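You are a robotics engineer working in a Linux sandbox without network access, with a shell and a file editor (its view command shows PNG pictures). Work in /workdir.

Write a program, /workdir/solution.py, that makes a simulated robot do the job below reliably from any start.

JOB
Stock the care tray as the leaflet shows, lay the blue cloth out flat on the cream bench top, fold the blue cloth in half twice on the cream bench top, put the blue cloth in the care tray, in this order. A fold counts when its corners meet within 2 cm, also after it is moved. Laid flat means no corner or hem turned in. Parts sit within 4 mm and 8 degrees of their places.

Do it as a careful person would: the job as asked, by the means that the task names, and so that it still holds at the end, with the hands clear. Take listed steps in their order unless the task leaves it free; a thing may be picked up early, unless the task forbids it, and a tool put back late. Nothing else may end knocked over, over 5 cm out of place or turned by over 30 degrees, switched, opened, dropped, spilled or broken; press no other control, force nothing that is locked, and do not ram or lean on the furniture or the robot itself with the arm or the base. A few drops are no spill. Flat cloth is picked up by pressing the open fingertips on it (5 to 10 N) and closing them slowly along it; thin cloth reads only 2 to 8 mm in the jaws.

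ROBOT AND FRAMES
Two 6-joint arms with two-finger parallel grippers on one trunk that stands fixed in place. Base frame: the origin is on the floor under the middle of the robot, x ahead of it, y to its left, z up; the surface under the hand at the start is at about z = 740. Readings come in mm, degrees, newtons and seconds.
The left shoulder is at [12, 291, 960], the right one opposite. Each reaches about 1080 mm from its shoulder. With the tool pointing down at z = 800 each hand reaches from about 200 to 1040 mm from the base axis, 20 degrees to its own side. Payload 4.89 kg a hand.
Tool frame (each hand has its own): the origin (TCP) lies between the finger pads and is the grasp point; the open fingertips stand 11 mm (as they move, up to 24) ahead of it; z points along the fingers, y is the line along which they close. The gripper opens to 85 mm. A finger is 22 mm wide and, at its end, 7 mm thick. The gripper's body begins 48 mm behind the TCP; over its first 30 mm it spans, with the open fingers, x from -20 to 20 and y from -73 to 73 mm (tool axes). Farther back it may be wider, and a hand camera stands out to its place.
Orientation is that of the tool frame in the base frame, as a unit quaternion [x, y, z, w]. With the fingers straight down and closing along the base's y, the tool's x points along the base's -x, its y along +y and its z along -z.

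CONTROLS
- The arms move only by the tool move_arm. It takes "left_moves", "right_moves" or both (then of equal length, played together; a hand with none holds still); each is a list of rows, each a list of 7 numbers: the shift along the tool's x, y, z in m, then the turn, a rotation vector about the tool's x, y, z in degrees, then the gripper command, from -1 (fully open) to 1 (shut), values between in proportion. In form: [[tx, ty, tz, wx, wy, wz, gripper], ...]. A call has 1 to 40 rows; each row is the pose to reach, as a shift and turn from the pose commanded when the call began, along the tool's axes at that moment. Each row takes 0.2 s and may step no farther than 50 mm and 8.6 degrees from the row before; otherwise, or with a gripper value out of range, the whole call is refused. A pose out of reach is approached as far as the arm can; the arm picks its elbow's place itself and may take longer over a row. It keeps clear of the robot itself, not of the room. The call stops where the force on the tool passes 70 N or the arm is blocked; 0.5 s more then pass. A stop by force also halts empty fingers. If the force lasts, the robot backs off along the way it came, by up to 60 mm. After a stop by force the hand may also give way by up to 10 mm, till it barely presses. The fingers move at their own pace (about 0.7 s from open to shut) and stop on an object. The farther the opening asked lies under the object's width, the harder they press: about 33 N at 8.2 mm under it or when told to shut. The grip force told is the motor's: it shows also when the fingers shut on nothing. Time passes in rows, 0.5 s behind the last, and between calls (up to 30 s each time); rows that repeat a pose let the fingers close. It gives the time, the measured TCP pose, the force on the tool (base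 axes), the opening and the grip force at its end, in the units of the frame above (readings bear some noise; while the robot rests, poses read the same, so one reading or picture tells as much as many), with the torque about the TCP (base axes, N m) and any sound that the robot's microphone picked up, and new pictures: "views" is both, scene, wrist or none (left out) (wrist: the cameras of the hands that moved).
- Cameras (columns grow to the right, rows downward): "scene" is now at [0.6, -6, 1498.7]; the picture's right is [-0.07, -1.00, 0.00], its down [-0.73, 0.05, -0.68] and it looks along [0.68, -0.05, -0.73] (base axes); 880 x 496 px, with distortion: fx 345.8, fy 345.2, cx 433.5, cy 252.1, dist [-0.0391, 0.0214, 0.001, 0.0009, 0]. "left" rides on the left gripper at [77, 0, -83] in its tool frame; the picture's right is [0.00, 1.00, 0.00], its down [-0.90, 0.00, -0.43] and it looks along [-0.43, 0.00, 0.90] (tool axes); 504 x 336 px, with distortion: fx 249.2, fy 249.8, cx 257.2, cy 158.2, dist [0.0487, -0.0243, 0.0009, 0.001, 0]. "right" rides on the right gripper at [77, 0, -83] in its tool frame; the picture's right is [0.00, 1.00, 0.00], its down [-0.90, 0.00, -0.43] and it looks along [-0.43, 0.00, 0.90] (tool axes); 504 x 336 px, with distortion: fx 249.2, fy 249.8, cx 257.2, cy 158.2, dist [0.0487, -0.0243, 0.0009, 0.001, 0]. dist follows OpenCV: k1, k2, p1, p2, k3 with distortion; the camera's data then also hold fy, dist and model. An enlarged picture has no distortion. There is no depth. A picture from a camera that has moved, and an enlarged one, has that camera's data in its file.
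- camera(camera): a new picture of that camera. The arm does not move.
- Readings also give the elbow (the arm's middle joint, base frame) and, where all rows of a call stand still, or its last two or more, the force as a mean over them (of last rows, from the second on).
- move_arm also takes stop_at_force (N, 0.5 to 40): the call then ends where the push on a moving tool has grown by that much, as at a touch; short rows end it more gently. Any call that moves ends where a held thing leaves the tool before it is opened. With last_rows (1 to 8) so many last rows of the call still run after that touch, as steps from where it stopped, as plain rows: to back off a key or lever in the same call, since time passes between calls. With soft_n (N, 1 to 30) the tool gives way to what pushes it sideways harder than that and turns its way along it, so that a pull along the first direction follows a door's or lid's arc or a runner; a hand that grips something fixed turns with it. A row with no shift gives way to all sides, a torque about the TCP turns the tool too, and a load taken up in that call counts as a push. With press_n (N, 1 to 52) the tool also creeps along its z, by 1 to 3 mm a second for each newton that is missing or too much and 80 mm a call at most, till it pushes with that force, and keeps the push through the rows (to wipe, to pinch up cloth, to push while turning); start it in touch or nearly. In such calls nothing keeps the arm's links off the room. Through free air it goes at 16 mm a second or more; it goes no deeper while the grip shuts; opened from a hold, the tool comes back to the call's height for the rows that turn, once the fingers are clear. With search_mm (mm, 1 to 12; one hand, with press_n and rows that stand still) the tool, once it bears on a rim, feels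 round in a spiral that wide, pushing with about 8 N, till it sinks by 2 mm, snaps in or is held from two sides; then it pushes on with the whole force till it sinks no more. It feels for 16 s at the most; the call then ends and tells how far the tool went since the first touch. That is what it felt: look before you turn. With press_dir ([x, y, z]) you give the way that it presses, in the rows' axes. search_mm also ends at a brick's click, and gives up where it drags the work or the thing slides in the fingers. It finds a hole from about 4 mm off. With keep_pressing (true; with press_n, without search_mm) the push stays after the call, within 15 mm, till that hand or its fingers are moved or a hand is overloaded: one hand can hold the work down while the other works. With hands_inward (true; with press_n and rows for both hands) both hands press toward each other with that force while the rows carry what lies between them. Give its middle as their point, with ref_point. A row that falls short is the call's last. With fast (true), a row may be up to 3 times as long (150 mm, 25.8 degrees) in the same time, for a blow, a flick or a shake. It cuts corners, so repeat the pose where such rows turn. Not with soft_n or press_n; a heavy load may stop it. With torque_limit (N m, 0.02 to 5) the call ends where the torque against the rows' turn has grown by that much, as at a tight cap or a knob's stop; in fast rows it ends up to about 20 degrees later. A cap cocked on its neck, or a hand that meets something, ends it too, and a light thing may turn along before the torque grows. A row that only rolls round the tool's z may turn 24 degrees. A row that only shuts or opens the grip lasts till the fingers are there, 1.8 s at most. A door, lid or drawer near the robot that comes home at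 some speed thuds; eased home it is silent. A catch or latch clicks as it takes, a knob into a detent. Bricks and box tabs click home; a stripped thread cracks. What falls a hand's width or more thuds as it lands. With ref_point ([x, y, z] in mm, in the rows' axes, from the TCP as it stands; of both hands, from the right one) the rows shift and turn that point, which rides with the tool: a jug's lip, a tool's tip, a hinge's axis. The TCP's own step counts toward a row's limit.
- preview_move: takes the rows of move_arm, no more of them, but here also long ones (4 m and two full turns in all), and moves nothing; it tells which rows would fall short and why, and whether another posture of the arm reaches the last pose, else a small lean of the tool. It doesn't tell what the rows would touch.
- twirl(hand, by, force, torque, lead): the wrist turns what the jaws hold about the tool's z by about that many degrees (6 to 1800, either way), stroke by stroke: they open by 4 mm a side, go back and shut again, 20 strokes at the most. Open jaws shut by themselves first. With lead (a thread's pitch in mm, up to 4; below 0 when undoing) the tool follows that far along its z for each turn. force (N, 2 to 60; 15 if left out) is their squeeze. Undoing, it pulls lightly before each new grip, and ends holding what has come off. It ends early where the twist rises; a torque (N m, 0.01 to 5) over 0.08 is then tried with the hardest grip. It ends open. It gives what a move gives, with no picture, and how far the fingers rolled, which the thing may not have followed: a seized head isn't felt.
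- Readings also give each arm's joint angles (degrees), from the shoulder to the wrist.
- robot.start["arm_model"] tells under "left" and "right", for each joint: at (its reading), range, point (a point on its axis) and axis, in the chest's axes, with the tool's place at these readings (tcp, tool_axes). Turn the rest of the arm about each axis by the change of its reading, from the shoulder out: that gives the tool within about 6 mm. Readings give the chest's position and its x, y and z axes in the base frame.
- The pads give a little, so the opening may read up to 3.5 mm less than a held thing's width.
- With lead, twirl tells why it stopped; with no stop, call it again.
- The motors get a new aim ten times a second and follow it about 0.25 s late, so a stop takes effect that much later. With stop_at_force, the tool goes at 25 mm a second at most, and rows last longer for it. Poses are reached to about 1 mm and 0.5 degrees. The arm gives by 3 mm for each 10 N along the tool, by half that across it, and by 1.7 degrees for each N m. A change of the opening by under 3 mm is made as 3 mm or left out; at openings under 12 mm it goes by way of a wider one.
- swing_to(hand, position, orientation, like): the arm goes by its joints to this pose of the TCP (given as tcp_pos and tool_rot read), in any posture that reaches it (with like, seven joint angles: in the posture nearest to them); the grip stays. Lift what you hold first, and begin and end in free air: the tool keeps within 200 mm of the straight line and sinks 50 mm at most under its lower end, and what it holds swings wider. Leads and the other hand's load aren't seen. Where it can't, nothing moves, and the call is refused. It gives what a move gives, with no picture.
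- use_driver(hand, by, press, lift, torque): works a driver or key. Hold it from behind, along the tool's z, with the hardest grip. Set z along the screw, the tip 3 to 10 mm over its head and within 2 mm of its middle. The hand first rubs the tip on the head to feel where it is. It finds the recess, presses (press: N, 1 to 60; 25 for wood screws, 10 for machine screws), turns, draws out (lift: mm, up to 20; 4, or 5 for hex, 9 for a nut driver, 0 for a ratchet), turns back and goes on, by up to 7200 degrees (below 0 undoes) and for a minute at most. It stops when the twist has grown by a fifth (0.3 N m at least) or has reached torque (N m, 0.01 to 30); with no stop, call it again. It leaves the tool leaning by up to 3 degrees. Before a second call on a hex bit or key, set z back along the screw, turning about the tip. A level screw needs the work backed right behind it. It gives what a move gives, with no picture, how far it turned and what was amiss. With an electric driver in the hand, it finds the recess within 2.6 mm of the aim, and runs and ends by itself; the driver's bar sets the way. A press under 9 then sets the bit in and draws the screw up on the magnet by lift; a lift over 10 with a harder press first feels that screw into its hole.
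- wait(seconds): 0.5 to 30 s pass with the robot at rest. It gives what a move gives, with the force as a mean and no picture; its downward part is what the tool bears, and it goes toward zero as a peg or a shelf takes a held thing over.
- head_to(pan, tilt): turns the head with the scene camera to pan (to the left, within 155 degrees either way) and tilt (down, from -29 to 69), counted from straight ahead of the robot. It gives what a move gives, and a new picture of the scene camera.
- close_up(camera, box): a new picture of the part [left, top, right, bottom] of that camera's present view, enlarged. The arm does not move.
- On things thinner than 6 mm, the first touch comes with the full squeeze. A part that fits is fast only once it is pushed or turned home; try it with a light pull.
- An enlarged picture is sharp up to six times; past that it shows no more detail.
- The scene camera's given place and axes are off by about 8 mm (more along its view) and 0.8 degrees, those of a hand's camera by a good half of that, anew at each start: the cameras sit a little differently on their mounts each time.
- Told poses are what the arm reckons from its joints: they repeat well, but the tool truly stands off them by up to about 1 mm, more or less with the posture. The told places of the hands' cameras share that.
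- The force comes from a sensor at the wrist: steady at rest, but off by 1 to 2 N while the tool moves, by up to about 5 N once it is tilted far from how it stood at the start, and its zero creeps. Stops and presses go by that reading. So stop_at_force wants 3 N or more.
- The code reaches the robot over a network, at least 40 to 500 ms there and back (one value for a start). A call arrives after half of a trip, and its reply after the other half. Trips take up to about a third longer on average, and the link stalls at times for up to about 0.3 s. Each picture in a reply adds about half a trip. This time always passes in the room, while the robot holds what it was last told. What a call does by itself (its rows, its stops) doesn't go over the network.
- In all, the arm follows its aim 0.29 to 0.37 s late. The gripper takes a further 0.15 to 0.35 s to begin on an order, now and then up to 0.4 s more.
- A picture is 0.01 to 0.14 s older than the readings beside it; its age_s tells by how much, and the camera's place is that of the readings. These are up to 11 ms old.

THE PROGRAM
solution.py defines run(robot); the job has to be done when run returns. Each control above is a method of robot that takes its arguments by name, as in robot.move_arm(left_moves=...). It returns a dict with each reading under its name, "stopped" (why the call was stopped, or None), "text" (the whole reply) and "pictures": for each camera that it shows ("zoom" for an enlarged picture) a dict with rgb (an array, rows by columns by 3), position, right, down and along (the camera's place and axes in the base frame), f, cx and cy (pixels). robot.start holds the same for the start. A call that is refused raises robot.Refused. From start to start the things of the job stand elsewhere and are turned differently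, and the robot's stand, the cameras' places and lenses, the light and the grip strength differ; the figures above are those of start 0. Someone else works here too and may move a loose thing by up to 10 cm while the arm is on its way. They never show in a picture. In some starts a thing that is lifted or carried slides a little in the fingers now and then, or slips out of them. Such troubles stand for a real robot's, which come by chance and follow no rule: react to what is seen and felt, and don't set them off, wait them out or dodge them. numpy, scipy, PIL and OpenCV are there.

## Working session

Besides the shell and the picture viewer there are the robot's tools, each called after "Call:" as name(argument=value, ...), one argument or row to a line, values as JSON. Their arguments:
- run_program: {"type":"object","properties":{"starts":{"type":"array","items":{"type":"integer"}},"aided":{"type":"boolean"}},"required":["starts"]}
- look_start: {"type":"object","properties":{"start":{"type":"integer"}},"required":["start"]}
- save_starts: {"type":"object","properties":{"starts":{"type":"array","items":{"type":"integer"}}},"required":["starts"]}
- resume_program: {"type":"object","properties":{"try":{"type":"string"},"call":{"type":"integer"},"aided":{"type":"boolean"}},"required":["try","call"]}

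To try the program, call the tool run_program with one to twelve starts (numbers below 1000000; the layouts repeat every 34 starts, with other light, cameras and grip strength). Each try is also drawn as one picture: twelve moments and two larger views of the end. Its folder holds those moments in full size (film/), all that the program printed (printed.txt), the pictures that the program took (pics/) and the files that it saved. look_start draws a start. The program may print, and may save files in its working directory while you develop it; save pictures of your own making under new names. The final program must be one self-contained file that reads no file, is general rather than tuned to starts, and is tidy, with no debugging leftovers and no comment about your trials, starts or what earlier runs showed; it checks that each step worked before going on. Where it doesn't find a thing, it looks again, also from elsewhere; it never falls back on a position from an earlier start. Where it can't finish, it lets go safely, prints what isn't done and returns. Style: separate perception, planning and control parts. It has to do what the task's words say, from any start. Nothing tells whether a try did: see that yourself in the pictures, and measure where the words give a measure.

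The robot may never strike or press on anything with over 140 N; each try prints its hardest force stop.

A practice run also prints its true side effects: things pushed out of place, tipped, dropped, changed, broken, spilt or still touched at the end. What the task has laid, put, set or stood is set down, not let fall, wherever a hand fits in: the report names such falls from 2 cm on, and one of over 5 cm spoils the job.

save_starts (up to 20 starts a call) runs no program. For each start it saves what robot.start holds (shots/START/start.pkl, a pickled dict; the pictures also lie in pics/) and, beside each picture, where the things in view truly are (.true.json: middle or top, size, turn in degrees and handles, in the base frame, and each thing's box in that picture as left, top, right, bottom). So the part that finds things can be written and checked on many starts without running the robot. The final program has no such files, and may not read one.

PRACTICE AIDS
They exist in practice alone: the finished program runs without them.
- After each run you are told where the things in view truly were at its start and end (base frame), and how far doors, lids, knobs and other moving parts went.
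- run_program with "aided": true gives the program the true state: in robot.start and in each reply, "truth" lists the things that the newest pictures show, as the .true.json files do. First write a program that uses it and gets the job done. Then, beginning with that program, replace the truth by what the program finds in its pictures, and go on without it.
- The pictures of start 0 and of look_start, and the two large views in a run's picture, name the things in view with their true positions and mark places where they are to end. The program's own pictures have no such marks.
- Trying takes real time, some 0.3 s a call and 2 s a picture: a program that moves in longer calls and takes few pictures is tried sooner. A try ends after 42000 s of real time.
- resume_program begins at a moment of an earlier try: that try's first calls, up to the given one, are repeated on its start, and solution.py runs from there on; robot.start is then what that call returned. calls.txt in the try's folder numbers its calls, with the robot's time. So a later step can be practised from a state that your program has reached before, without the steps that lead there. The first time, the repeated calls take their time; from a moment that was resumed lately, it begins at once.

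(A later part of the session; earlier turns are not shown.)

```bash
cd /workdir && cat src/f_cloth.py src/g_arms.py src/i_cloth_plans.py
```

```text
def blueness(view, reference, points):
    """About 1 where the view shows the cloth's colour at the points, about 0 elsewhere, NaN out of sight."""
    shade = shades(view.colours(points), reference)
    return np.minimum((shade[..., 2] - shade[..., 1]) / 0.76, shade[..., 2] / 0.3)


def largest_part(mask):
    labels, count = ndimage.label(mask)
    return labels == 1 + np.argmax(np.bincount(labels.ravel())[1:]) if count else mask


def spot_cloth(view, reference, bench):
    """Points of the bench top that the cloth covers in a view from afar."""
    corners = [bench.point(u, v) for u in (-20, BENCH_DEPTH) for v in (-BENCH_WIDTH / 2, BENCH_WIDTH / 2)]
    plan = Plan(np.min(corners, 0), np.max(corners, 0), BENCH_Z + 10, 5.0)
    blue = (np.nan_to_num(blueness(view, reference, plan.points)) > 0.55) & (bench.inset(plan.points) > 0)
    points = plan.points[largest_part(ndimage.binary_opening(blue))]
    return points if len(points) > 150 else None


# A place to pinch, with the bearing from there into the cloth.
Pinch = namedtuple("Pinch", "point inward")
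# A point of the outline: its index there, its angle, and how much it is like a corner that lies flat (0 to 1).
Tip = namedtuple("Tip", "point inward index angle squareness")


class Outline:
    """The cloth as seen from above: points 1 mm apart, running anticlockwise."""

    def __init__(self, plan, blue):
        mask = ndimage.binary_fill_holes(largest_part(ndimage.binary_opening(np.nan_to_num(blue) > 0.5)))
        self.area = float(mask.sum()) * plan.step ** 2
        self.whole = self.area > 4000 and not (ndimage.binary_dilation(mask, iterations=5) & np.isnan(blue)).any()
        if self.area > 500:
            self.centre = plan.points[mask].mean(0)
            border = max(cv2.findContours(mask.astype(np.uint8), cv2.RETR_EXTERNAL, cv2.CHAIN_APPROX_NONE)[0], key=len)
            points = plan.place(ndimage.gaussian_filter1d(border[:, 0, ::-1].astype(float), 1.0, axis=0, mode="wrap"))
            if np.cross(points - self.centre, np.roll(points, -1, 0) - self.centre)[:, 2].sum() < 0:
                points = points[::-1]
            runs = np.cumsum(np.linalg.norm(points - np.roll(points, 1, 0), axis=1))
            self.points = np.column_stack([np.interp(np.arange(runs[-1]), runs, each, period=runs[-1]) for each in points.T])
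            self.tips = self._tips()

    def run(self, first, count):
        return self.points[(first + np.arange(min(count, 0), max(count, 0))) % len(self.points)]

    def _tips(self):
        ahead, behind = (np.roll(self.points, shift, 0) - self.points for shift in (-25, 25))
        angles = np.degrees(np.arctan2(np.cross(ahead, behind)[:, 2], (ahead * behind).sum(1))) % 360
        tips = []
        for index in np.flatnonzero((angles == ndimage.minimum_filter1d(angles, 41, mode="wrap")) & (angles < 148)):
            point = self.points[index]
            legs = [self.run(index + 8 * way, 70 * way) for way in (1, -1)]
            lines = [fit_line(leg) for leg in legs]
            ways = [way * np.sign(way @ (middle - point)) for middle, way in lines]
            angle = (bearing(ways[1]) - bearing(ways[0])) % 360
            bent = max(abs(np.cross(np.vstack([leg, point]) - middle, way)[:, 2]).max()
                       for leg, (middle, way) in zip(legs, lines))
            squareness = math.exp(-0.5 * ((angle - 90) / 12) ** 2 - 0.5 * (bent / 5) ** 2)
            tips.append(Tip(point, bearing(ahead[index]) + angles[index] / 2, int(index), float(angles[index]), squareness))
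        return tips

    def bulge(self, first, last):
        """How far the outline strays from the straight line, on its way from one tip to another."""
        points = self.run(first.index, (last.index - first.index) % len(self.points))
        return float(abs(np.cross(points - first.point, unit(last.point - first.point))[:, 2]).max())

    def quadrangle(self):
        """The corners of the four lines that fit the outline, anticlockwise, and the outline's distances from them."""
        box = cv2.boxPoints(cv2.minAreaRect(self.points[:, :2].astype(np.float32)))
        corners = sorted((at(corner, self.centre[2]) for corner in box), key=lambda corner: bearing(corner - self.centre))
        for _ in range(3):
            sides = np.array([side_distance(self.points, corners[i], corners[(i + 1) % 4]) for i in range(4)])
            lines = []
            for i in range(4):
                own = self.points[sides.argmin(0) == i]
                lines.append(fit_line(own, 3.0) if len(own) > 10 else (corners[i], unit(corners[(i + 1) % 4] - corners[i])))
            corners = [meeting(lines[i - 1], lines[i]) for i in range(4)]
        return np.array(corners), np.min([side_distance(self.points, corners[i - 1], corners[i]) for i in range(4)], 0)

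    def nearest(self, point):
        return self.points[np.argmin(np.linalg.norm(self.points - point, axis=1))]


def fit_line(points, tolerance=None):
    """A point of the best line and its direction; with a tolerance, points farther off count less."""
    weights = np.ones(len(points))
    for _ in range(4 if tolerance else 1):
        middle = weights @ points / weights.sum()
        way = np.linalg.svd((points - middle) * np.sqrt(weights)[:, None], full_matrices=False)[2][0]
        weights = 1 / (1 + (np.cross(points - middle, way)[:, 2] / (tolerance or 1)) ** 2) ** 2
    return middle, way


def meeting(first, second):
    return first[0] + first[1] * cross(second[0] - first[0], second[1])[2] / (cross(first[1], second[1])[2] or 1e-6)


def side_distance(points, first, last):
    share = np.clip((points - first) @ (last - first) / max(norm(last - first) ** 2, 1e-6), 0, 1)
    return np.linalg.norm(points - first - share[:, None] * (last - first), axis=1)


def see_cloth(views, references, near, bench, z=BENCH_Z + 2):
    """The cloth's outline from views that may each show a part of it; the first view that shows a place counts."""
    plan = Plan.around(near, 380, z, 1.0)
    blue = np.full(plan.points.shape[:2], np.nan)
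    for view, reference in zip(views, references):
        seen = blueness(view, reference, plan.points)
        seen[~(view.shows(plan.points))] = np.nan
        blue = np.where(np.isnan(blue), seen, blue)
    blue[bench.inset(plan.points) < -40] = 0
    return Outline(plan, blue)


# ======================================================================================
# Planning
# ======================================================================================

CAMERA_ON_TOOL = np.array([77.0, 0.0, -83.0])
FULL_OPENING = 85.0


def fingertip_lead(opening):
    """How far the fingertips stand ahead of the TCP."""
    return 24.0 - 13.0 * (opening / FULL_OPENING) ** 2.3


def hand_spheres(opening):
    """Fingers, gripper body and camera as spheres (x, y, z, radius) in the tool's frame."""
    half, tip = opening / 2, fingertip_lead(opening)
    spheres = [(0, 0, z, 39) for z in (-95, -130, -165)] + [(0, 0, -70, 24), (45, 0, -100, 17), (77, 0, -90, 25)]
    for side in (-1, 1):
        spheres += [(x, side * (half + 4), z, 5) for x in (-6, 6) for z in (tip - 5, tip - 15)]
        spheres += [(0, side * (half + 10), tip - 30, 12), (0, side * (half + 14), tip - 48, 16),
                    (0, side * (38 + half * 0.38), -62, 20)]
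    return np.array(spheres, float)


class Arm:
    """Reach and bulk of one arm, with its elbow up."""
    UPPER, FORE, OFFSET, WRIST, TOOL = 425.0, 392.0, 134.0, 100.0, 242.0
    ROLL = 171.0

    def __init__(self, hand, start):
        self.hand, self.side = hand, 1.0 if hand == "left" else -1.0
        self.base = np.array(start["chest position"], float) + start["arm_model"][hand]["point"][0]

    def facing(self, pose):
        """Bearing of the plane in which the arm bends."""
        reach = pose.p - self.TOOL * pose.R[:, 2] - self.base
        return bearing(reach) + self.side * math.degrees(math.asin(self.OFFSET / max(apart(reach, (0, 0)), 135.0)))

    def _wrist(self, pose):
        outward = heading(self.facing(pose))
        normal = np.array([-outward[1], outward[0], 0.0])
        link = unit(cross(pose.R[:, 2], normal))
        centre = pose.p - self.TOOL * pose.R[:, 2]
        knuckle = centre - self.WRIST * link - self.base
        return outward, -self.side * normal, link, centre, knuckle @ outward, knuckle[2]

    def slack(self, pose):
        """Room left to the ends of the arm's range, in mm; negative out of reach."""
        _, _, link, _, out, up = self._wrist(pose)
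        stretch = math.hypot(out, up)
        roll = math.degrees(math.acos(min(max(-link @ pose.R[:, 0], -1.0), 1.0)))
        return min(self.UPPER + self.FORE - stretch, stretch - 260.0, 5.0 * (self.ROLL - roll))

    def spheres(self, pose, opening):
        outward, inward, link, centre, out, up = self._wrist(pose)
        stretch = min(math.hypot(out, up), self.UPPER + self.FORE)
        rise = math.atan2(up, out) + math.acos(min(1.0, (self.UPPER ** 2 + stretch ** 2 - self.FORE ** 2)
                                                   / (2 * self.UPPER * stretch)))
        elbow = self.base + self.UPPER * (math.cos(rise) * outward + math.sin(rise) * UP)
        end = self.base + out * outward + up * UP
        knuckle = centre - self.WRIST * link
        links = ((self.base + 138 * inward, elbow + 138 * inward, 6, 62), (elbow + 150 * inward, elbow, 3, 62),
                 (elbow, end, 8, 46), (end - 15 * inward, knuckle, 4, 44), (knuckle - 15 * link, centre, 3, 44),
                 (centre - 15 * pose.R[:, 2], centre + 50 * pose.R[:, 2], 2, 44))
        parts = [np.column_stack([first + np.outer(np.arange(count) / (count - 1), last - first), [radius] * count])
                 for first, last, count, radius in links]
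        hand = hand_spheres(opening)
        hand[:, :3] = pose.p + hand[:, :3] @ pose.R.T
        return np.vstack(parts + [hand])

    def _lean_and_yaw(self, pose):
        axis = cross(-UP, pose.R[:, 2])
        lean = unit(axis) * math.degrees(math.atan2(norm(axis), -pose.R[2, 2]))
        facing = self.facing(pose)
        return lean, facing + wrap(yaw_of(rotation(-lean) @ pose.R) - facing)

    def steps_between(self, first, last, pace):
        (lean, yaw), (last_lean, last_yaw) = self._lean_and_yaw(first), self._lean_and_yaw(last)
        turn = math.hypot(norm(last_lean - lean), last_yaw - yaw)
        return max(1, math.ceil(norm(last.p - first.p) / pace), math.ceil(turn / 7.5))

    def between(self, first, last, count):
        """count poses up to the last one, rolling the way round that the wrist allows."""
        (lean, yaw), (last_lean, last_yaw) = self._lean_and_yaw(first), self._lean_and_yaw(last)
        return [Pose(first.p + t * (last.p - first.p),
                     rotation(lean + t * (last_lean - lean)) @ tool_axes(yaw + t * (last_yaw - yaw)))
                for t in np.arange(1, count + 1) / count]

    def reaching(self, yaw, place, slack=15.0, most=36):
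        """The pose with this yaw that leans outward no more than it has to; place gives the TCP for the axes."""
        upright = tool_axes(yaw)
        outward = bearing(place(upright) - self.base)
        for lean in range(0, most + 1, 3):
            axes = leaned(upright, outward, lean)
            pose = Pose(place(axes), axes)
            if self.slack(pose) >= slack:
                return pose
        return None

    def viewpoint(self, target, distance, yaw, sight=(-12.0, 0.0), most=36):
        """A pose from which the hand's camera sees the target; sight: angles from the tool's z to its x and y."""
        ray = unit([math.tan(math.radians(sight[0])), math.tan(math.radians(sight[1])), 1.0])
        return self.reaching(yaw, lambda axes: target - axes @ (ray * distance + CAMERA_ON_TOOL), most=most)

    def rest(self):
        """Out of the way, and out of the scene camera's sight of the bench."""
        return Pose(np.array([400.0, self.side * 520.0, 1060.0]), tool_axes(0))


def gap_between(spheres, others):
    distances = np.linalg.norm(spheres[:, None, :3] - others[None, :, :3], axis=2)
    return float((distances - spheres[:, 3:] - others[:, 3]).min())


def item_spheres(item):
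    kind = item.kind
    heights = np.linspace(kind.radius, kind.height - kind.radius, 4)
    return np.column_stack([item.foot + heights[:, None] * item.axis, [kind.radius * 1.25] * 4])


def item_distance(item, points):
    along = (points - item.foot) @ item.axis
    radial = np.linalg.norm(points - item.foot - along[..., None] * item.axis, axis=-1)
    distances = []
    for low, high, radius, _, _ in item.kind.bands:
        out = np.stack([radial - radius, np.maximum(low - along, along - high)], -1)
        distances.append(np.linalg.norm(np.maximum(out, 0), axis=-1) + np.minimum(out.max(-1), 0))
    return np.min(distances, 0)


class World:
    """What is known of the things on the bench. heap: spheres round the cloth while it is to be left alone."""

    def __init__(self):
        self.bench = self.tray = self.leaflet = self.heap = None
        self.items = {}
        self.stocked = []

    def empty_holes(self):
        return [kind for kind in LEAFLET_ORDER if kind not in self.stocked]

    def standing(self):
        seated = [Item(kind, self.tray.hole(kind, Tray.FLOOR), UP) for kind in self.stocked]
        return seated + [item for kind, item in self.items.items() if kind not in self.stocked]

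    def distance(self, points, but=None):
        """From the points to the nearest thing, leaving out the item of one kind."""
        distances = [thing.distance(points) for thing in (self.tray, self.leaflet) if thing]
        distances += [item_distance(item, points) for item in self.standing() if item.kind is not but]
        if self.heap is not None:
            distances.append(np.linalg.norm(points[..., None, :] - self.heap, axis=-1).min(-1) - 35)
        return np.min(distances, 0) if distances else np.full(points.shape[:-1], 1e3)

    def resting_places(self, plan, kind, in_tray=False):
        """The places of the plan where an item could be."""
        points = plan.points.reshape(-1, 3)
        points = points[self.bench.inset(points) > 0]
        heights = self.tray.support(points)
        points = (points + heights[:, None] * UP)[(heights == 0) | in_tray]
        return points[self.distance(points + UP * kind.radius, kind) > kind.radius - 8]

    def roomy_places(self, near, kind):
        """Places on the bench with room all round, the nearest first."""
        points = self.resting_places(Plan.around(near, 500, BENCH_Z, 50.0), kind)
        points = points[(self.distance(points + UP * 20, kind) > 85) & (self.bench.inset(points) > 70)]
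        return sorted(points, key=lambda point: apart(point, near))

    def clearance(self, spheres, but=None):
        """From the spheres to the nearest thing, and from all but the fingers to the bench."""
        bulky = spheres[spheres[:, 3] > 16]
        return float(min((self.distance(spheres[:, :3], but) - spheres[:, 3]).min(),
< truncated 7 characters >                  (bulky[:, 2] - bulky[:, 3] - BENCH_Z).min(initial=1e3)))


def plan_route(arm, world, start, goal, opening, others, load=None, pace=45.0):
    """Poses from start to goal that keep clear of things and of the other arm, as low and direct as may be.

    load: the held item, in the tool's frame."""
    def room(pose):
        spheres = arm.spheres(pose, opening)
        free = min(world.clearance(spheres, load and load.kind), gap_between(spheres, others) - 15)
        if load:
            carried = item_spheres(Item(load.kind, pose.p + pose.R @ load.foot, pose.R @ load.axis))
            free = min(free, (world.distance(carried[:, :3], load.kind) - carried[:, 3]).min() + 12)
        return free

    needed = min(20.0, room(start) - 2, room(goal) - 2)
    low = max(start.p[2], goal.p[2])
    detours = [[]]
    for pull in (0.0, 0.12, 0.3):
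        for z in (low, low + 30, low + 70, low + 130):
            detours.append([Pose(at(pose.p + pull * (arm.base - pose.p), z), pose.R) for pose in (start, goal)])
    detours.append([Pose(start.p + UP * 40, start.R), arm.rest(), Pose(goal.p + UP * 40, goal.R)])
    for detour in detours:
        stations, poses = [start] + detour + [goal], []
        for first, last in zip(stations, stations[1:]):
            if norm(last.p - first.p) > 0.01 or last is goal or not np.allclose(first.R, last.R):
                poses += arm.between(first, last, arm.steps_between(first, last, pace))
        halfway = [Pose((a.p + b.p) / 2, b.R) for a, b in zip([start] + poses, poses)]
        if all(arm.slack(pose) > 1 for pose in poses) and all(room(pose) >= needed for pose in poses + halfway):
            return poses
    return None


PINCH_OPENING = 44.0
HALF = CLOTH_SIDE / 2
UPRIGHT = (0, 8, -8, 16, -16, 24, -24, 32, -32)

# How cloth is moved. profile: its way down, as how far before the end and how high the fingertips are;
# twists: by how much a hand's yaw may differ from the best one; pitches: those that a hand may take.
Style = namedtuple("Style", "profile opening twists pitches")
TRAIL = Style(((440, 395), (390, 350), (35, 22)), 48.0, (0, 30, -30, 60, -60, 90), UPRIGHT)
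SPREAD = Style(((345, 275), (275, 215), (30, 21)), PINCH_OPENING, (0, 20, -20, 45, -45, 70, -70), UPRIGHT)


def fingertips_at(point, axes, opening=0.0):
    """The pose whose fingertips are over the point, with their lowest edge at its height."""
    lead, lean = fingertip_lead(opening), axes[2, 0]
    middle = (lead - 4) * axes[:, 2] - 4 * np.clip(lean * 10, -1, 1) * axes[:, 0]
    return Pose(at(point - middle, point[2] - lead * axes[2, 2] + 11 * abs(lean)), axes)


def pinch_pose(arm, world, point, yaw, opening=PINCH_OPENING, pitches=UPRIGHT):
    """Both fingertips level at the point, with the first of the pitches that the arm allows. None if none does."""
    for pitch in pitches:
        pose = fingertips_at(point, tool_axes(yaw, pitch), opening)
        if (min(arm.slack(pose), arm.slack(Pose(pose.p + UP * 50, pose.R))) > 8
                and world.clearance(arm.spheres(pose, opening)) > 4):
            return pose
    return None


def air_pose(arm, point, axes):
    """The fingertips at the point, with these axes or leaning farther outward."""
    for lean in range(0, 45, 4):
        pose = fingertips_at(point, leaned(axes, bearing(point - arm.base), lean))
        if arm.slack(pose) > 8:
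            return pose
    return None


def lean_of(pose):
    return math.degrees(math.acos(min(1.0, -pose.R[2, 2])))


def things_margin(world, points):
    return np.minimum(world.tray.footprint_distance(points), world.distance(points + UP * 15))


def clear_way(arms, world, stations):
    """Whether the hands can go through their stations in step."""
    if any(pose is None for poses in stations.values() for pose in poses):
        return False
    for legs in zip(*(zip(poses, poses[1:]) for poses in stations.values())):
        paths = [[first] + arms[hand].between(first, last, 5) for hand, (first, last) in zip(stations, legs)]
        for poses in zip(*paths):
            spheres = [arms[hand].spheres(pose, 20.0) for hand, pose in zip(stations, poses)]
            if (min(arms[hand].slack(pose) for hand, pose in zip(stations, poses)) < 1
                    or min(world.clearance(each) for each in spheres) < 3
                    or len(spheres) == 2 and gap_between(*spheres) < 8):
                return False
    return True


def laying(arms, world, holds, ends, toward, profile):
    """Stations that lift held cloth and lay it down, moving toward a bearing. None if there is no way.

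    holds: the hands' present poses; ends: the last places of their fingertips, with their axes there."""
    stations, back, top = {}, heading(toward + 180), profile[0][1]
    starts = {hand: at(end.p + back * profile[0][0], BENCH_Z + top) for hand, end in ends.items()}
    route = np.mean([np.linspace(holds[hand].p, starts[hand], 5) for hand in ends], 0)
    crossing = world.tray.footprint_distance(route).min() < 10
    for hand, end in ends.items():
        arm, now = arms[hand], holds[hand]
        if crossing:
            rise = [air_pose(arm, at(now.p, BENCH_Z + top + 110), now.R),
                    air_pose(arm, at(now.p + 2 * starts[hand], 3 * (BENCH_Z + top + 110)) / 3, end.R)]
        else:
            rise = [air_pose(arm, at((2 * now.p + starts[hand]) / 3, max(now.p[2], BENCH_Z + 0.75 * top)), now.R)]
        down = [air_pose(arm, end.p + back * before + UP * height, end.R) for before, height in profile]
        stations[hand] = [now] + rise + down + [fingertips_at(end.p + UP * 2, end.R)]
    return stations if clear_way(arms, world, stations) else None


def strain(arm, pose):
    return lean_of(pose) + 0.03 * abs(wrap(yaw_of(pose.R) - arm.facing(pose)))


def hand_ways(arm, world, pinch, end, style):
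    """Costs, pinching poses and ends for one hand, the best first; it may face into the cloth or away from it."""
    ways = []
    for twist, turn in itertools.product(style.twists, (0, 180)):
        hold = pinch_pose(arm, world, pinch.point, pinch.inward + twist + turn, style.opening, style.pitches)
        for slip in style.twists if hold else ():
            last = pinch_pose(arm, world, end.point, end.inward + twist + turn + slip, style.opening, style.pitches)
            if last:
                cost = strain(arm, hold) + strain(arm, last) + 0.6 * (abs(twist) + abs(slip)) + 0.02 * turn
                ways.append((cost, hold, Pose(end.point, last.R)))
                break
    return sorted(ways, key=lambda way: way[0])[:4]


def plan_lay(arms, world, pinches, ends, toward, style):
    """The best way to pinch the cloth and lay it down: its cost and the hands' stations, or None."""
    ways = itertools.product(*(hand_ways(arms[hand], world, pinches[hand], ends[hand], style) for hand in pinches))
    for chosen in sorted(ways, key=lambda chosen: sum(way[0] for way in chosen)):
        costs, holds, lasts = (dict(zip(pinches, each)) for each in zip(*chosen))
        stations = laying(arms, world, holds, lasts, toward, style.profile)
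        if stations:
            return sum(costs.values()), stations
    return None


def free_margin(world, points):
    """How far the points are from the bench's edges and from all things on it."""
    return np.minimum(world.bench.inset(points), things_margin(world, points))


def stretch_for(arm, points, yaw):
    """A cost that grows where the arm has to lean to pinch at the points with this yaw."""
    reach = (points - arm.base) * (1, 1, 0)
    distance = np.linalg.norm(reach, axis=-1)
    return 0.02 * distance + 0.3 * np.maximum(distance - 870, 0) / np.maximum(abs(reach @ heading(yaw)) / distance, 0.2)


def hem_ends(site, way, span=CLOTH_SIDE - 24, shift=0.0):
    """Where the hands end when they lay the cloth on the site moving along its u (way 1) or against it (-1)."""
    return {hand: Pinch(site.point(way * (HALF - 12), side * span / 2 + shift), site.yaw + bearing((-way, -side)))
            for hand, side in (("left", 1), ("right", -1))}


def plan_site(arms, world):
    """Where to spread the cloth: a square whose left side the left hand reaches, and its right side the right one."""
    centres = Plan.around(world.tray.centre, 560, BENCH_Z, 12.0).points.reshape(-1, 3)
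    centres = centres[free_margin(world, centres) > HALF]
    border = np.array([(u, v, 0) for u in (-1, -0.5, 0, 0.5, 1) for v in (-1, -0.5, 0, 0.5, 1) if max(abs(u), abs(v)) == 1])
    run_up = np.array([(u, v, 0) for u in (-1.3, 1.3) for v in (-1, 0, 1)])
    options = []
    for yaw in world.bench.yaw + np.arange(-60, 61, 7.5):
        axes = Placed((0, 0, 0), yaw).axes * HALF
        margin = np.minimum(free_margin(world, centres[:, None] + border @ axes).min(1),
                            things_margin(world, centres[:, None] + run_up @ axes).min(1) + 15)
        cost = 1.2 * np.maximum(55 - margin, 0) + 0.05 * abs(yaw) + sum(
            stretch_for(arms[hand], centres + np.array([way, side, 0]) @ axes, yaw + bearing((way, side)))
            for hand, side in (("left", 1), ("right", -1)) for way in (1, -1))
        options += [(cost[i], Placed(centres[i], yaw)) for i in np.flatnonzero(margin > 12)]
    for _, site in sorted(options, key=lambda option: option[0])[:120]:
        if all(plan_lay(arms, world, hem_ends(site, way), hem_ends(site, way), site.yaw + 90 - 90 * way,
                        SPREAD._replace(twists=(0,))) for way in (1, -1)):
            return site
    return None


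def trail_lines(arms, world, site):
    """Ends and bearings for trailing the cloth so that one hand gets at its tip and the other at its sides."""
    ends = Plan.around(site.centre, 300, BENCH_Z, 20.0).points.reshape(-1, 3)
    shape = np.array([(0, 0, 0), (-270, -90, 0), (-270, 90, 0), (-400, 0, 0), (-140, -50, 0), (-140, 50, 0)])
    options = []
    for toward in site.yaw + np.r_[-150:-29:15, 30:151:15]:
        points = ends[:, None] + shape @ Placed((0, 0, 0), toward).axes
        margin = free_margin(world, points).min(1)
        hand = "right" if wrap(toward - site.yaw) < 0 else "left"
        cost = (1.2 * np.maximum(55 - margin, 0) + stretch_for(arms[hand], ends, toward)
                + stretch_for(arms[OTHER[hand]], points[:, 1], toward + 70)
                + stretch_for(arms[OTHER[hand]], points[:, 2], toward - 70) + 0.1 * abs(abs(wrap(toward - site.yaw)) - 90)
                + 0.03 * np.linalg.norm(points[:, 4:].mean(1) - site.centre, axis=1))
        best = np.argmin(np.where(margin > 10, cost, 1e6))
        if margin[best] > 10:
            options.append((cost[best], ends[best], toward))
    return [option[1:] for option in sorted(options, key=lambda option: option[0])]


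def bite(tip, depth=17.0):
    return Pinch(at(tip.point, BENCH_Z) + heading(tip.inward) * depth, tip.inward)


def plan_trail(arms, world, lines, pinch):
    """Stations for one hand that pinches the cloth and trails it out, or None."""
    for end, toward in lines[:6]:
        plans = [plan_lay(arms, world, {hand: pinch}, {hand: Pinch(end, toward + 180)}, toward, TRAIL) for hand in HANDS]
        if any(plans):
            return min(filter(None, plans), key=lambda plan: plan[0])[1]
    return None


def plan_trail_on(arms, world, lines, hand, now):
    """Stations for a hand that holds the cloth already, or None."""
    for (end, toward), twist in itertools.product(lines, (0, 45, -45, 90, -90, 180)):
        last = pinch_pose(arms[hand], world, end, yaw_of(now.R) + twist)
        stations = last and laying(arms, world, {hand: now}, {hand: Pose(end, last.R)}, toward, TRAIL.profile)
        if stations:
            return stations
    return None


def plan_spread(arms, world, site, outline, tips):
    """Stations for both hands that take the cloth by two tips and lay it on the site, the same face up. Or None."""
    plans = []
    for left, right in (tips, tips[::-1]):
        across = left.point - right.point
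        way = 1 if cross(across, outline.centre - right.point)[2] > 0 else -1
        pinches = {"left": bite(left), "right": bite(right)}
        ends = hem_ends(site, way, min(apart(pinches["left"].point, pinches["right"].point) - 6, CLOTH_SIDE))
        turn = abs(wrap(bearing(across) - site.yaw - 90))
        plan = turn < 125 and plan_lay(arms, world, pinches, ends, site.yaw + 90 - 90 * way, SPREAD)
        if plan:
            plans.append((plan[0] + 0.1 * turn, plan[1]))
    return min(plans, key=lambda plan: plan[0])[1] if plans else None


# A place where the cloth was let go, and the belief that it is a corner.
Mark = namedtuple("Mark", "point belief")


def corner_beliefs(outline, marks):
    """For each tip, how likely it is a corner of the cloth, and whether the cloth was last held there."""
    beliefs = [max(np.interp(tip.angle, (70, 100, 112, 125, 148), (0.85, 0.7, 0.4, 0.15, 0.03)), tip.squareness)
               for tip in outline.tips]
    stale = [False] * len(beliefs)
    for mark in marks:
        distances = [apart(tip.point, mark.point) for tip in outline.tips]
        held, farthest = np.argmin(distances), np.argmax(distances)
        if distances[held] < 50:
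            beliefs[held], stale[held] = max(mark.belief, outline.tips[held].squareness), True
        if len(marks) == 1:
            beliefs[farthest] = max(beliefs[farthest], 0.9)
            beliefs[held] = 0.95 if distances[farthest] > 340 else min(beliefs[held], 0.3)
    return beliefs, stale


def choose_tips(outline, marks, missed, restart, rng):
    """What to take the cloth by next, the best first: two tips or one, each with the belief that it is a corner.

    missed: places where a pinch got nothing; restart: whether to let it hang from one tip in any case."""
    tips, (beliefs, stale) = outline.tips, corner_beliefs(outline, marks)
    heaped = outline.area < 0.3 * CLOTH_SIDE ** 2
    choices = [(0.1 * belief + 0.0002 * apart(tip.point, outline.centre) - 0.05 * stale[i], (i,))
               for i, (tip, belief) in enumerate(zip(tips, beliefs))]
    for i, j in () if heaped or restart else itertools.combinations(range(len(tips)), 2):
        span = apart(tips[i].point, tips[j].point)
        bulge = min(outline.bulge(tips[i], tips[j]), outline.bulge(tips[j], tips[i]))
        low, high = sorted((beliefs[i], beliefs[j]))
        hem = np.interp(span, (200, 270, 300, 320), (0.3, 1, 1, 0)) * np.interp(bulge, (12, 40), (1, 0.5))
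        hem *= 0.7 + 0.3 * min(tips[i].squareness, tips[j].squareness)
        rough = np.interp(span, (170, 250, 340, 370), (0, 1, 1, 0)) * np.interp(bulge, (15, 60), (1, 0.8))
        choices.append((high * (low * hem + 0.25 * (1 - low) * rough) * (0.3 if stale[i] and stale[j] else 1), (i, j)))
    ranked = sorted(choices, key=lambda choice: -choice[0] * rng.uniform(0.93, 1.07) * 0.3 ** sum(
        apart(tips[i].point, place) < 30 for i in choice[1] for place in missed))
    return [[(tips[i], beliefs[i]) for i in chosen] for merit, chosen in ranked if merit > 0]
```

```bash
cd /workdir && cat src/m_control.py src/q_cloth.py src/z_debug.py
```

```text
# ======================================================================================
# Control
# ======================================================================================

class Control:
    """The robot's arms, grippers and cameras."""

    def __init__(self, robot, world):
        self.robot, self.world, self.state = robot, world, dict(robot.start)
        self.arms = {hand: Arm(hand, robot.start) for hand in HANDS}
        self.asked = {hand: min(self.opening(hand), FULL_OPENING) for hand in HANDS}
        self.loads = dict.fromkeys(HANDS)
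        self.mounts = {camera: np.zeros(6) for camera in ("scene", *HANDS)}

    def call(self, control, **arguments):
        reply = getattr(self.robot, control)(**arguments)
        self.state.update(reply)
        return reply

    def pose(self, hand):
        return Pose(np.array(self.state[hand + "_tcp_pos"], float),
                    Rotation.from_quat(self.state[hand + "_tool_rot"]).as_matrix())

    def opening(self, hand):
        return float(self.state[hand + "_opening"])

    def force(self, hand):
        return np.array(self.state[hand + "_ft_force"], float)

    def carried(self, hand):
        load, pose = self.loads[hand], self.pose(hand)
        return Item(load.kind, pose.p + pose.R @ load.foot, pose.R @ load.axis)

    def spheres(self, hand):
        return self.arms[hand].spheres(self.pose(hand), self.opening(hand))

    def _rows(self, hand, poses, openings):
        """Rows count from the commanded pose, which lies off the measured one by what the arm gives."""
        now, force = self.pose(hand), self.force(hand)
        give = (now.R.T @ force) * (0.15, 0.15, 0.3) if norm(force) > 3 else np.zeros(3)
        return [[*((now.R.T @ (pose.p - now.p) + give) / 1000).tolist(), *rotation_vector(now.R.T @ pose.R).tolist(),
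                 1 - 2 * min(max(float(opening), 0.0), FULL_OPENING) / FULL_OPENING]
                for pose, opening in zip(poses, openings)]

    def play(self, paths, openings=None, **options):
        """Plays equally long lists of poses, by hand. Returns why the move stopped early, or None."""
        count = len(next(iter(paths.values())))
        openings = {hand: np.broadcast_to((openings or self.asked).get(hand, self.asked[hand]), count)
                    for hand in paths}
        for first in range(0, count, 40):
            part = slice(first, first + 40)
            reply = self.call("move_arm", **options, **{hand + "_moves": self._rows(hand, path[part], openings[hand][part])
                                                        for hand, path in paths.items()})
            self.asked.update({hand: float(openings[hand][part][-1]) for hand in paths})
            if reply["stopped"]:
                return reply["stopped"]
            if not options and any(norm(self.pose(hand).p - path[part][-1].p) > 12 for hand, path in paths.items()):
                return "fell short"
        return None

    def move(self, stations, pace=45.0, openings=None, **options):
        """Moves the hands in step along straight lines through their stations."""
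        paths = {hand: [self.pose(hand)] for hand in stations}
        for goals in zip(*stations.values()):
            count = max(self.arms[hand].steps_between(paths[hand][-1], goal, pace) for hand, goal in zip(stations, goals))
            for hand, goal in zip(stations, goals):
                paths[hand] += self.arms[hand].between(paths[hand][-1], goal, count)
        return self.play({hand: path[1:] for hand, path in paths.items()}, openings, **options)

    def lift(self, hands, height, pace=30.0):
        """Straight up, or as far as the arms reach."""
        goals = {}
        for hand in hands:
            now = self.pose(hand)
            poses = [Pose(now.p + UP * height * share, now.R) for share in (1.0, 0.75, 0.5, 0.25)]
            goals[hand] = [next((pose for pose in poses if self.arms[hand].slack(pose) > 2), now)]
        return self.move(goals, pace)

    def grip(self, hands, opening, **options):
        return self.play({hand: [self.pose(hand)] for hand in hands}, dict.fromkeys(hands, opening), **options)

    def route(self, hand, goal, opening=None, pace=45.0):
        width = max(self.opening(hand), opening or 0.0)
        return plan_route(self.arms[hand], self.world, self.pose(hand), goal, width, self.spheres(OTHER[hand]),
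                          self.loads[hand], pace)

    def travel(self, hand, goal, opening=None, pace=45.0):
        """Takes a hand to a pose in free air by a clear way. Returns why it did not get there, or None."""
        poses = self.route(hand, goal, opening, pace)
        if poses is None:
            return "no clear way"
        return self.play({hand: poses}, None if opening is None else {hand: opening})

    def rest(self, hands=HANDS):
        for hand in sorted(hands, key=lambda hand: -self.pose(hand).p[2]):
            goal, now = self.arms[hand].rest(), self.pose(hand)
            if norm(now.p - goal.p) > 10:
                self.travel(hand, goal)

    def _view(self, picture, camera):
        return View(picture, camera, self.mounts[camera]).hide(np.vstack([self.spheres(hand) for hand in HANDS]))

    def turn_head(self, target):
        sight = np.asarray(target, float) - self.robot.start["pictures"]["scene"]["position"]
        reply = self.call("head_to", pan=bearing(sight), tilt=math.degrees(math.atan2(-sight[2], apart(sight, (0, 0)))))
        return self._view(reply["pictures"]["scene"], "scene")

    def look(self, camera):
        return self._view(self.call("camera", camera=camera)["pictures"][camera], camera)

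    def enlarge(self, view, points, margin=0.0):
        """An enlarged picture of the part of the camera's present view that holds the points."""
        points = np.atleast_2d(points)
        pixels = view.project(points)
        pad = margin * view.focal[0] / max(((points - view.eye) @ view.axes[:, 2]).min(), 30.0)
        low = np.clip(pixels.min(0) - pad, 0, view.size - 24)
        high = np.clip(pixels.max(0) + pad, low + 24, view.size)
        reply = self.call("close_up", camera=view.camera, box=[int(value) for value in (*low, *high)])
        return self._view(reply["pictures"]["zoom"], view.camera)

    def look_closely(self, camera, points, margin):
        return self.enlarge(self.look(camera), points, margin)


class ClothHandling:
    """Looks at the cloth, pinches it and lays it down."""

    def __init__(self, control, survey):
        self.control, self.survey, self.world, self.arms = control, survey, control.world, control.arms
        self.near = None

    def find(self):
        """Finds the cloth anywhere on the bench, from the head."""
        control, world = self.control, self.world
        control.rest()
        for aside in (0, 350, -350):
            view = control.turn_head(world.bench.point(250, aside))
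            points = spot_cloth(view, self.survey.reference(view), world.bench)
            if points is not None:
                return at(points.mean(0), BENCH_Z)
        raise Trouble("the blue cloth was not found")

    def look(self, distance=480):
        """The cloth's whole outline, from a hand's camera."""
        control, views = self.control, []
        for attempt in range(5):
            if self.near is None:
                self.near, views = self.find(), []
            hand = self.survey.overlook(self.near, distance + 20 * attempt, sights=(-18, -28, -5))
            if hand:
                box = [self.near + (x, y, 0) for x in (-0.45 * distance, 0.45 * distance) for y in (-0.45 * distance, 0.45 * distance)]
                whole = control.look(hand)
                views = [control.enlarge(whole, box), whole] + views
                outline = see_cloth(views, [self.survey.reference(view) for view in views], self.near, self.world.bench)
                if outline.whole:
                    self.near = at(outline.centre, BENCH_Z)
                    show(outline, views)
                    return outline
            self.near = at(outline.centre, BENCH_Z) if hand and outline.area > 4000 else None
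        raise Trouble("the blue cloth could not be seen whole")

    def hover(self, poses, opening, height=50):
        """Brings the hands over their poses; a hand without one goes to rest."""
        control = self.control
        control.rest([hand for hand in HANDS if hand not in poses])
        goals = {hand: Pose(pose.p + UP * height, pose.R) for hand, pose in poses.items()}
        for aside in (0, 90, 180):
            for hand in sorted(goals, key=lambda hand: norm(control.pose(hand).p - goals[hand].p)):
                back = unit(at(self.arms[hand].base - goals[hand].p)) + UP * 0.3
                control.travel(hand, Pose(goals[hand].p + aside * back, goals[hand].R), opening)
            stations = {hand: [control.pose(hand), goals[hand]] for hand in goals}
            if (max(norm(first.p - last.p) for first, last in stations.values()) < 1.1 * aside + 5
                    and clear_way(self.arms, self.world, stations)):
                return not (aside and control.move({hand: [goal] for hand, goal in goals.items()}))
        return False

    def pinch(self, poses, opening, force=6):
        """Presses the open fingertips on the cloth and closes them. True if all hands have some of it."""
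        control = self.control
        if not self.hover(poses, opening):
            return False
        control.move({hand: [Pose(pose.p + UP * 2, pose.R)] for hand, pose in poses.items()}, 18)
        control.play({hand: [control.pose(hand)] * 3 for hand in poses}, dict.fromkeys(poses, (opening, opening, 0.0)),
                     press_n=force)
        first = [(control.opening(hand), control.state[hand + "_grip_force"]) for hand in poses]
        control.play({hand: [Pose(control.pose(hand).p + UP * 4, control.pose(hand).R)] * 3 for hand in poses})
        note("pinched", first, [(hand, control.opening(hand), control.state[hand + "_grip_force"], lean_of(poses[hand])) for hand in poses])
        return self.holding(poses)

    def holding(self, hands):
        return all(self.control.asked[hand] < 1 < self.control.opening(hand) + 0.1 for hand in hands)

    def release(self, hands, opening=36.0, force=None):
        """Opens the fingers and lifts them; pressing while they open smooths out what they have gathered."""
        control = self.control
        if force:
            control.play({hand: [control.pose(hand)] * 3 for hand in hands}, dict.fromkeys(hands, (0.0, 0.0, opening)),
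                         press_n=force)
        else:
            control.grip(hands, opening)
        control.lift(hands, 60, 20)

    def follow(self, stations, pace=30.0):
        """Carries the cloth through the stations. False if a hand has lost it or was stopped."""
        stopped = self.control.move(stations, pace)
        if stopped or not self.holding(stations): note("LOST", [self.control.opening(hand) for hand in stations])
        return not stopped and self.holding(stations)


class Spreading(ClothHandling):
    """Lays the cloth out flat."""

    def run(self):
        self.world.heap = None
        self.site = plan_site(self.arms, self.world)
        if self.site is None:
            raise Trouble("there is no room to spread the cloth")
        self.lines = trail_lines(self.arms, self.world, self.site)
        note("site", self.site.centre, self.site.yaw, self.lines[0])
        self.marks, self.missed, areas, rng = [], [], [], np.random.default_rng(0)
        for _ in range(ROUNDS):
            outline = self.look()
            if self.is_square(outline):
                return outline
            areas = areas + [outline.area] if len(self.marks) == 2 else []
            stuck = len(areas) >= 3 and areas[-1] < min(1.05 * max(areas[:-2]), 0.75 * CLOTH_SIDE ** 2)
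            choices = choose_tips(outline, self.marks, self.missed, stuck, rng)
            if not any(self.spread(outline, choice) if len(choice) == 2 else self.trail(*choice[0]) for choice in choices):
                raise Trouble("the cloth is out of reach")
        raise Trouble("the cloth is not laid out flat")

    def is_square(self, outline):
        corners, misses = outline.quadrangle()
        if outline.area > 0.8 * CLOTH_SIDE ** 2: note("quad", outline.area / CLOTH_SIDE ** 2, [norm(corners[i] - corners[i - 1]) for i in range(4)],
             [norm(corners[i] - corners[i - 2]) for i in range(2)], misses.max(), [norm(outline.nearest(c) - c) for c in corners])
        return outline.area > 0.95 * CLOTH_SIDE ** 2 and misses.max() < 8

    def take(self, stations, opening):
        """Pinches the cloth at the first stations. If that fails, notes where, and lets go."""
        control = self.control
        if self.pinch({hand: poses[0] for hand, poses in stations.items()}, opening):
            self.missed, self.marks = [], []
            return True
        self.missed += [poses[0].p for hand, poses in stations.items() if not self.holding([hand])]
        shut = [hand for hand in stations if control.asked[hand] < 1]
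        if shut:
            self.release(shut, opening)
        return False

    def trail(self, tip, belief):
        """Takes the cloth by a tip and trails it out on the bench. False if there is no way to."""
        stations = plan_trail(self.arms, self.world, self.lines, bite(tip, 20))
        note("TRAIL", tip.point, tip.angle, belief, stations and list(stations))
        if stations and self.take(stations, TRAIL.opening):
            self.trail_along(stations, belief)
        return bool(stations)

    def trail_along(self, stations, belief):
        (hand, poses), = stations.items()
        laid = self.follow({hand: poses[1:-3]}) and self.follow({hand: poses[-3:]}, 25)
        if not laid and self.holding([hand]):
            self.lower(hand)
        self.release([hand])
        self.marks = [Mark(at(poses[-1].p, BENCH_Z), belief)] if laid else []
        self.near = at(poses[-1].p + poses[-3].p, 2 * BENCH_Z) / 2 if laid else None

    def lower(self, hand):
        now = self.control.pose(hand)
        self.control.move({hand: [Pose(at(now.p, min(now.p[2], BENCH_Z + 50)), now.R)]}, 25, stop_at_force=15)

    def recover(self):
        """After a carry has gone wrong: one hand lets go, and the other trails out what it still holds."""
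        control = self.control
        keeper = max(HANDS, key=lambda hand: self.holding([hand]))
        control.grip([OTHER[keeper]], PINCH_OPENING)
        control.lift([OTHER[keeper]], 60)
        control.rest([OTHER[keeper]])
        stations = self.holding([keeper]) and plan_trail_on(self.arms, self.world, self.lines, keeper, control.pose(keeper))
        note("RECOVER", keeper, bool(stations))
        if stations:
            self.trail_along(stations, 0.5)
        else:
            if self.holding([keeper]):
                self.lower(keeper)
            self.release([keeper])
            self.near, self.marks = None, []

    def spread(self, outline, choice):
        """Takes the cloth by two tips, draws it taut and lays it on the site. False if there is no way to."""
        tips, beliefs = zip(*choice)
        stations = plan_spread(self.arms, self.world, self.site, outline, tips)
        note("SPREAD", [(tip.point[:2], tip.angle, belief) for tip, belief in choice], apart(tips[0].point, tips[1].point), bool(stations))
        if stations and self.take(stations, SPREAD.opening):
            down = (self.follow({hand: poses[1:-3] for hand, poses in stations.items()})
                    and self.stretch({hand: poses[-4:] for hand, poses in stations.items()}))
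            if down and self.follow({hand: poses[1:] for hand, poses in down.items()}, 25):
                self.release(HANDS, 48.0, 5)
                self.near = self.site.centre
                for hand, poses in stations.items():
                    belief = min(choice, key=lambda each: apart(each[0].point, poses[0].p))[1]
                    self.marks.append(Mark(at(down[hand][-1].p, BENCH_Z), belief))
            else:
                self.recover()
        return bool(stations)

    def stretch(self, stations):
        """Parts the hands till the cloth pulls on them. Returns the stations for that span, or None if it is lost."""
        control = self.control
        slack = control.force("right") - control.force("left")
        for _ in range(15):
            wider = self.widened(stations, 6)
            if not wider:
                break
            control.move({hand: poses[:1] * 2 for hand, poses in wider.items()})
            tension = (control.force("right") - control.force("left") - slack) @ self.site.axes[1] / 2
            if not self.holding(HANDS):
                return None
            if tension < 1.5:
                stations = wider
            if tension > 0.6:
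                break
        note("   tension", _, apart(stations["left"][-1].p, stations["right"][-1].p), tension if wider else None, control.opening("left"), control.opening("right"))
        hang()
        return stations

    def widened(self, stations, extra):
        """The stations with the hands farther apart, by moving the hand that has more room. None if neither has."""
        options = []
        for hand, side in (("left", 1), ("right", -1)):
            poses = [Pose(pose.p + side * extra * self.site.axes[1], pose.R) for pose in stations[hand]]
            room = min(min(self.arms[hand].slack(pose) for pose in poses), free_margin(self.world, at(poses[-1].p, BENCH_Z)) - 20)
            options.append((room, dict(stations, **{hand: poses})))
        room, wider = max(options, key=lambda option: option[0])
        return wider if room > 2 else None


import traceback, pickle, time
_LOG = open("log.txt", "w")
_C = []
def _fmt(a):
    if isinstance(a, (float, np.floating)): return "%.2f" % a if abs(a) < 10 else "%.1f" % a
    if isinstance(a, np.ndarray): return np.array2string(a, precision=1, suppress_small=True, separator=",", max_line_width=300).replace(" ", "").replace("\n", "")
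    if isinstance(a, (tuple, list)): return "(" + " ".join(_fmt(x) for x in a) + ")"
    return str(a)
def note(*a):
    print("%5.0f" % (_C[0].state["clock"] if _C else 0), "#%d" % _N[0], *map(_fmt, a), file=_LOG, flush=True)
_N = [0]
_call = Control.call
def _logged(self, control, **k):
    if not _C: _C.append(self)
    r = _call(self, control, **k); _N[0] += 1
    if r.get("stopped"): note("   STOP", r["stopped"][:150])
    if "sound" in r.get("text", "") or "thud" in r.get("text", ""): note("   SOUND", [l for l in r["text"].split("\n") if "sound" in l or "thud" in l])
    return r
Control.call = _logged
_play = Control.play
def _played(self, paths, openings=None, **o):
    r = _play(self, paths, openings, **o)
    if r == "fell short": note("   SHORT", {h: _fmt(self.pose(h).p - p[-1].p) for h, p in paths.items()}, self.state["text"][:400])
    return r
Control.play = _played
_travel = Control.travel
def _travelled(self, hand, goal, *a, **k):
    r = _travel(self, hand, goal, *a, **k)
    if r == "no clear way": note("   NOWAY", hand, self.pose(hand).p, goal.p)
    return r
Control.travel = _travelled
def truth(name):
    for t in _C[0].state.get("truth") or []:
        if t["name"] == name and "centre" in t: return t
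ROUNDS = 10
_S = [0]
def cloth_truth():
    t = truth("blue cloth")
    if not t: return None
    return t
def show(outline, views):
    _S[0] += 1
    plan = Plan.around(outline.centre, 240, BENCH_Z + 2, 1.0)
    im = np.full(plan.points.shape, np.nan)
    for v in views: im = np.where(np.isnan(im), v.colours(plan.points), im)
    im = np.ascontiguousarray((np.nan_to_num(im) * 1.3).clip(0, 255)[::-1, ::-1, ::-1].astype(np.uint8))
    px = lambda p: (int(479 - plan.cell(p)[1]), int(479 - plan.cell(p)[0]))
    for t in outline.tips:
        cv2.line(im, px(t.point), px(t.point + heading(t.inward) * 16), (0, 255, 255), 1)
        cv2.putText(im, "%d/%d" % (t.angle, t.squareness * 10), px(t.point - heading(t.inward) * 12), 0, 0.5, (0, 0, 0), 1)
    t = cloth_truth(); txt = "%d #%d" % (_S[0], _N[0])
    if t:
        for i, c in enumerate(t["own_corners"]): cv2.circle(im, px(c), 4, (0, 0, 255), 2 if c[2] < 747 else 1)
        txt += " " + str(t.get("lies_open", ""))
        note("TRUE", t.get("lies_open"), np.array(t["own_corners"]))
    cv2.putText(im, txt, (4, 26), 0, 0.9, (0, 0, 200), 2)
    cv2.imwrite("cl_%02d.png" % _S[0], im)
    pickle.dump((outline, t), open("cl_%02d.pkl" % _S[0], "wb")) if False else np.save("cl_%02d.npy" % _S[0], outline.points)
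def hang():
    c = _C[0]; c.look_closely("scene", (c.pose("left").p + c.pose("right").p) / 2 - UP * 140, 230)
```

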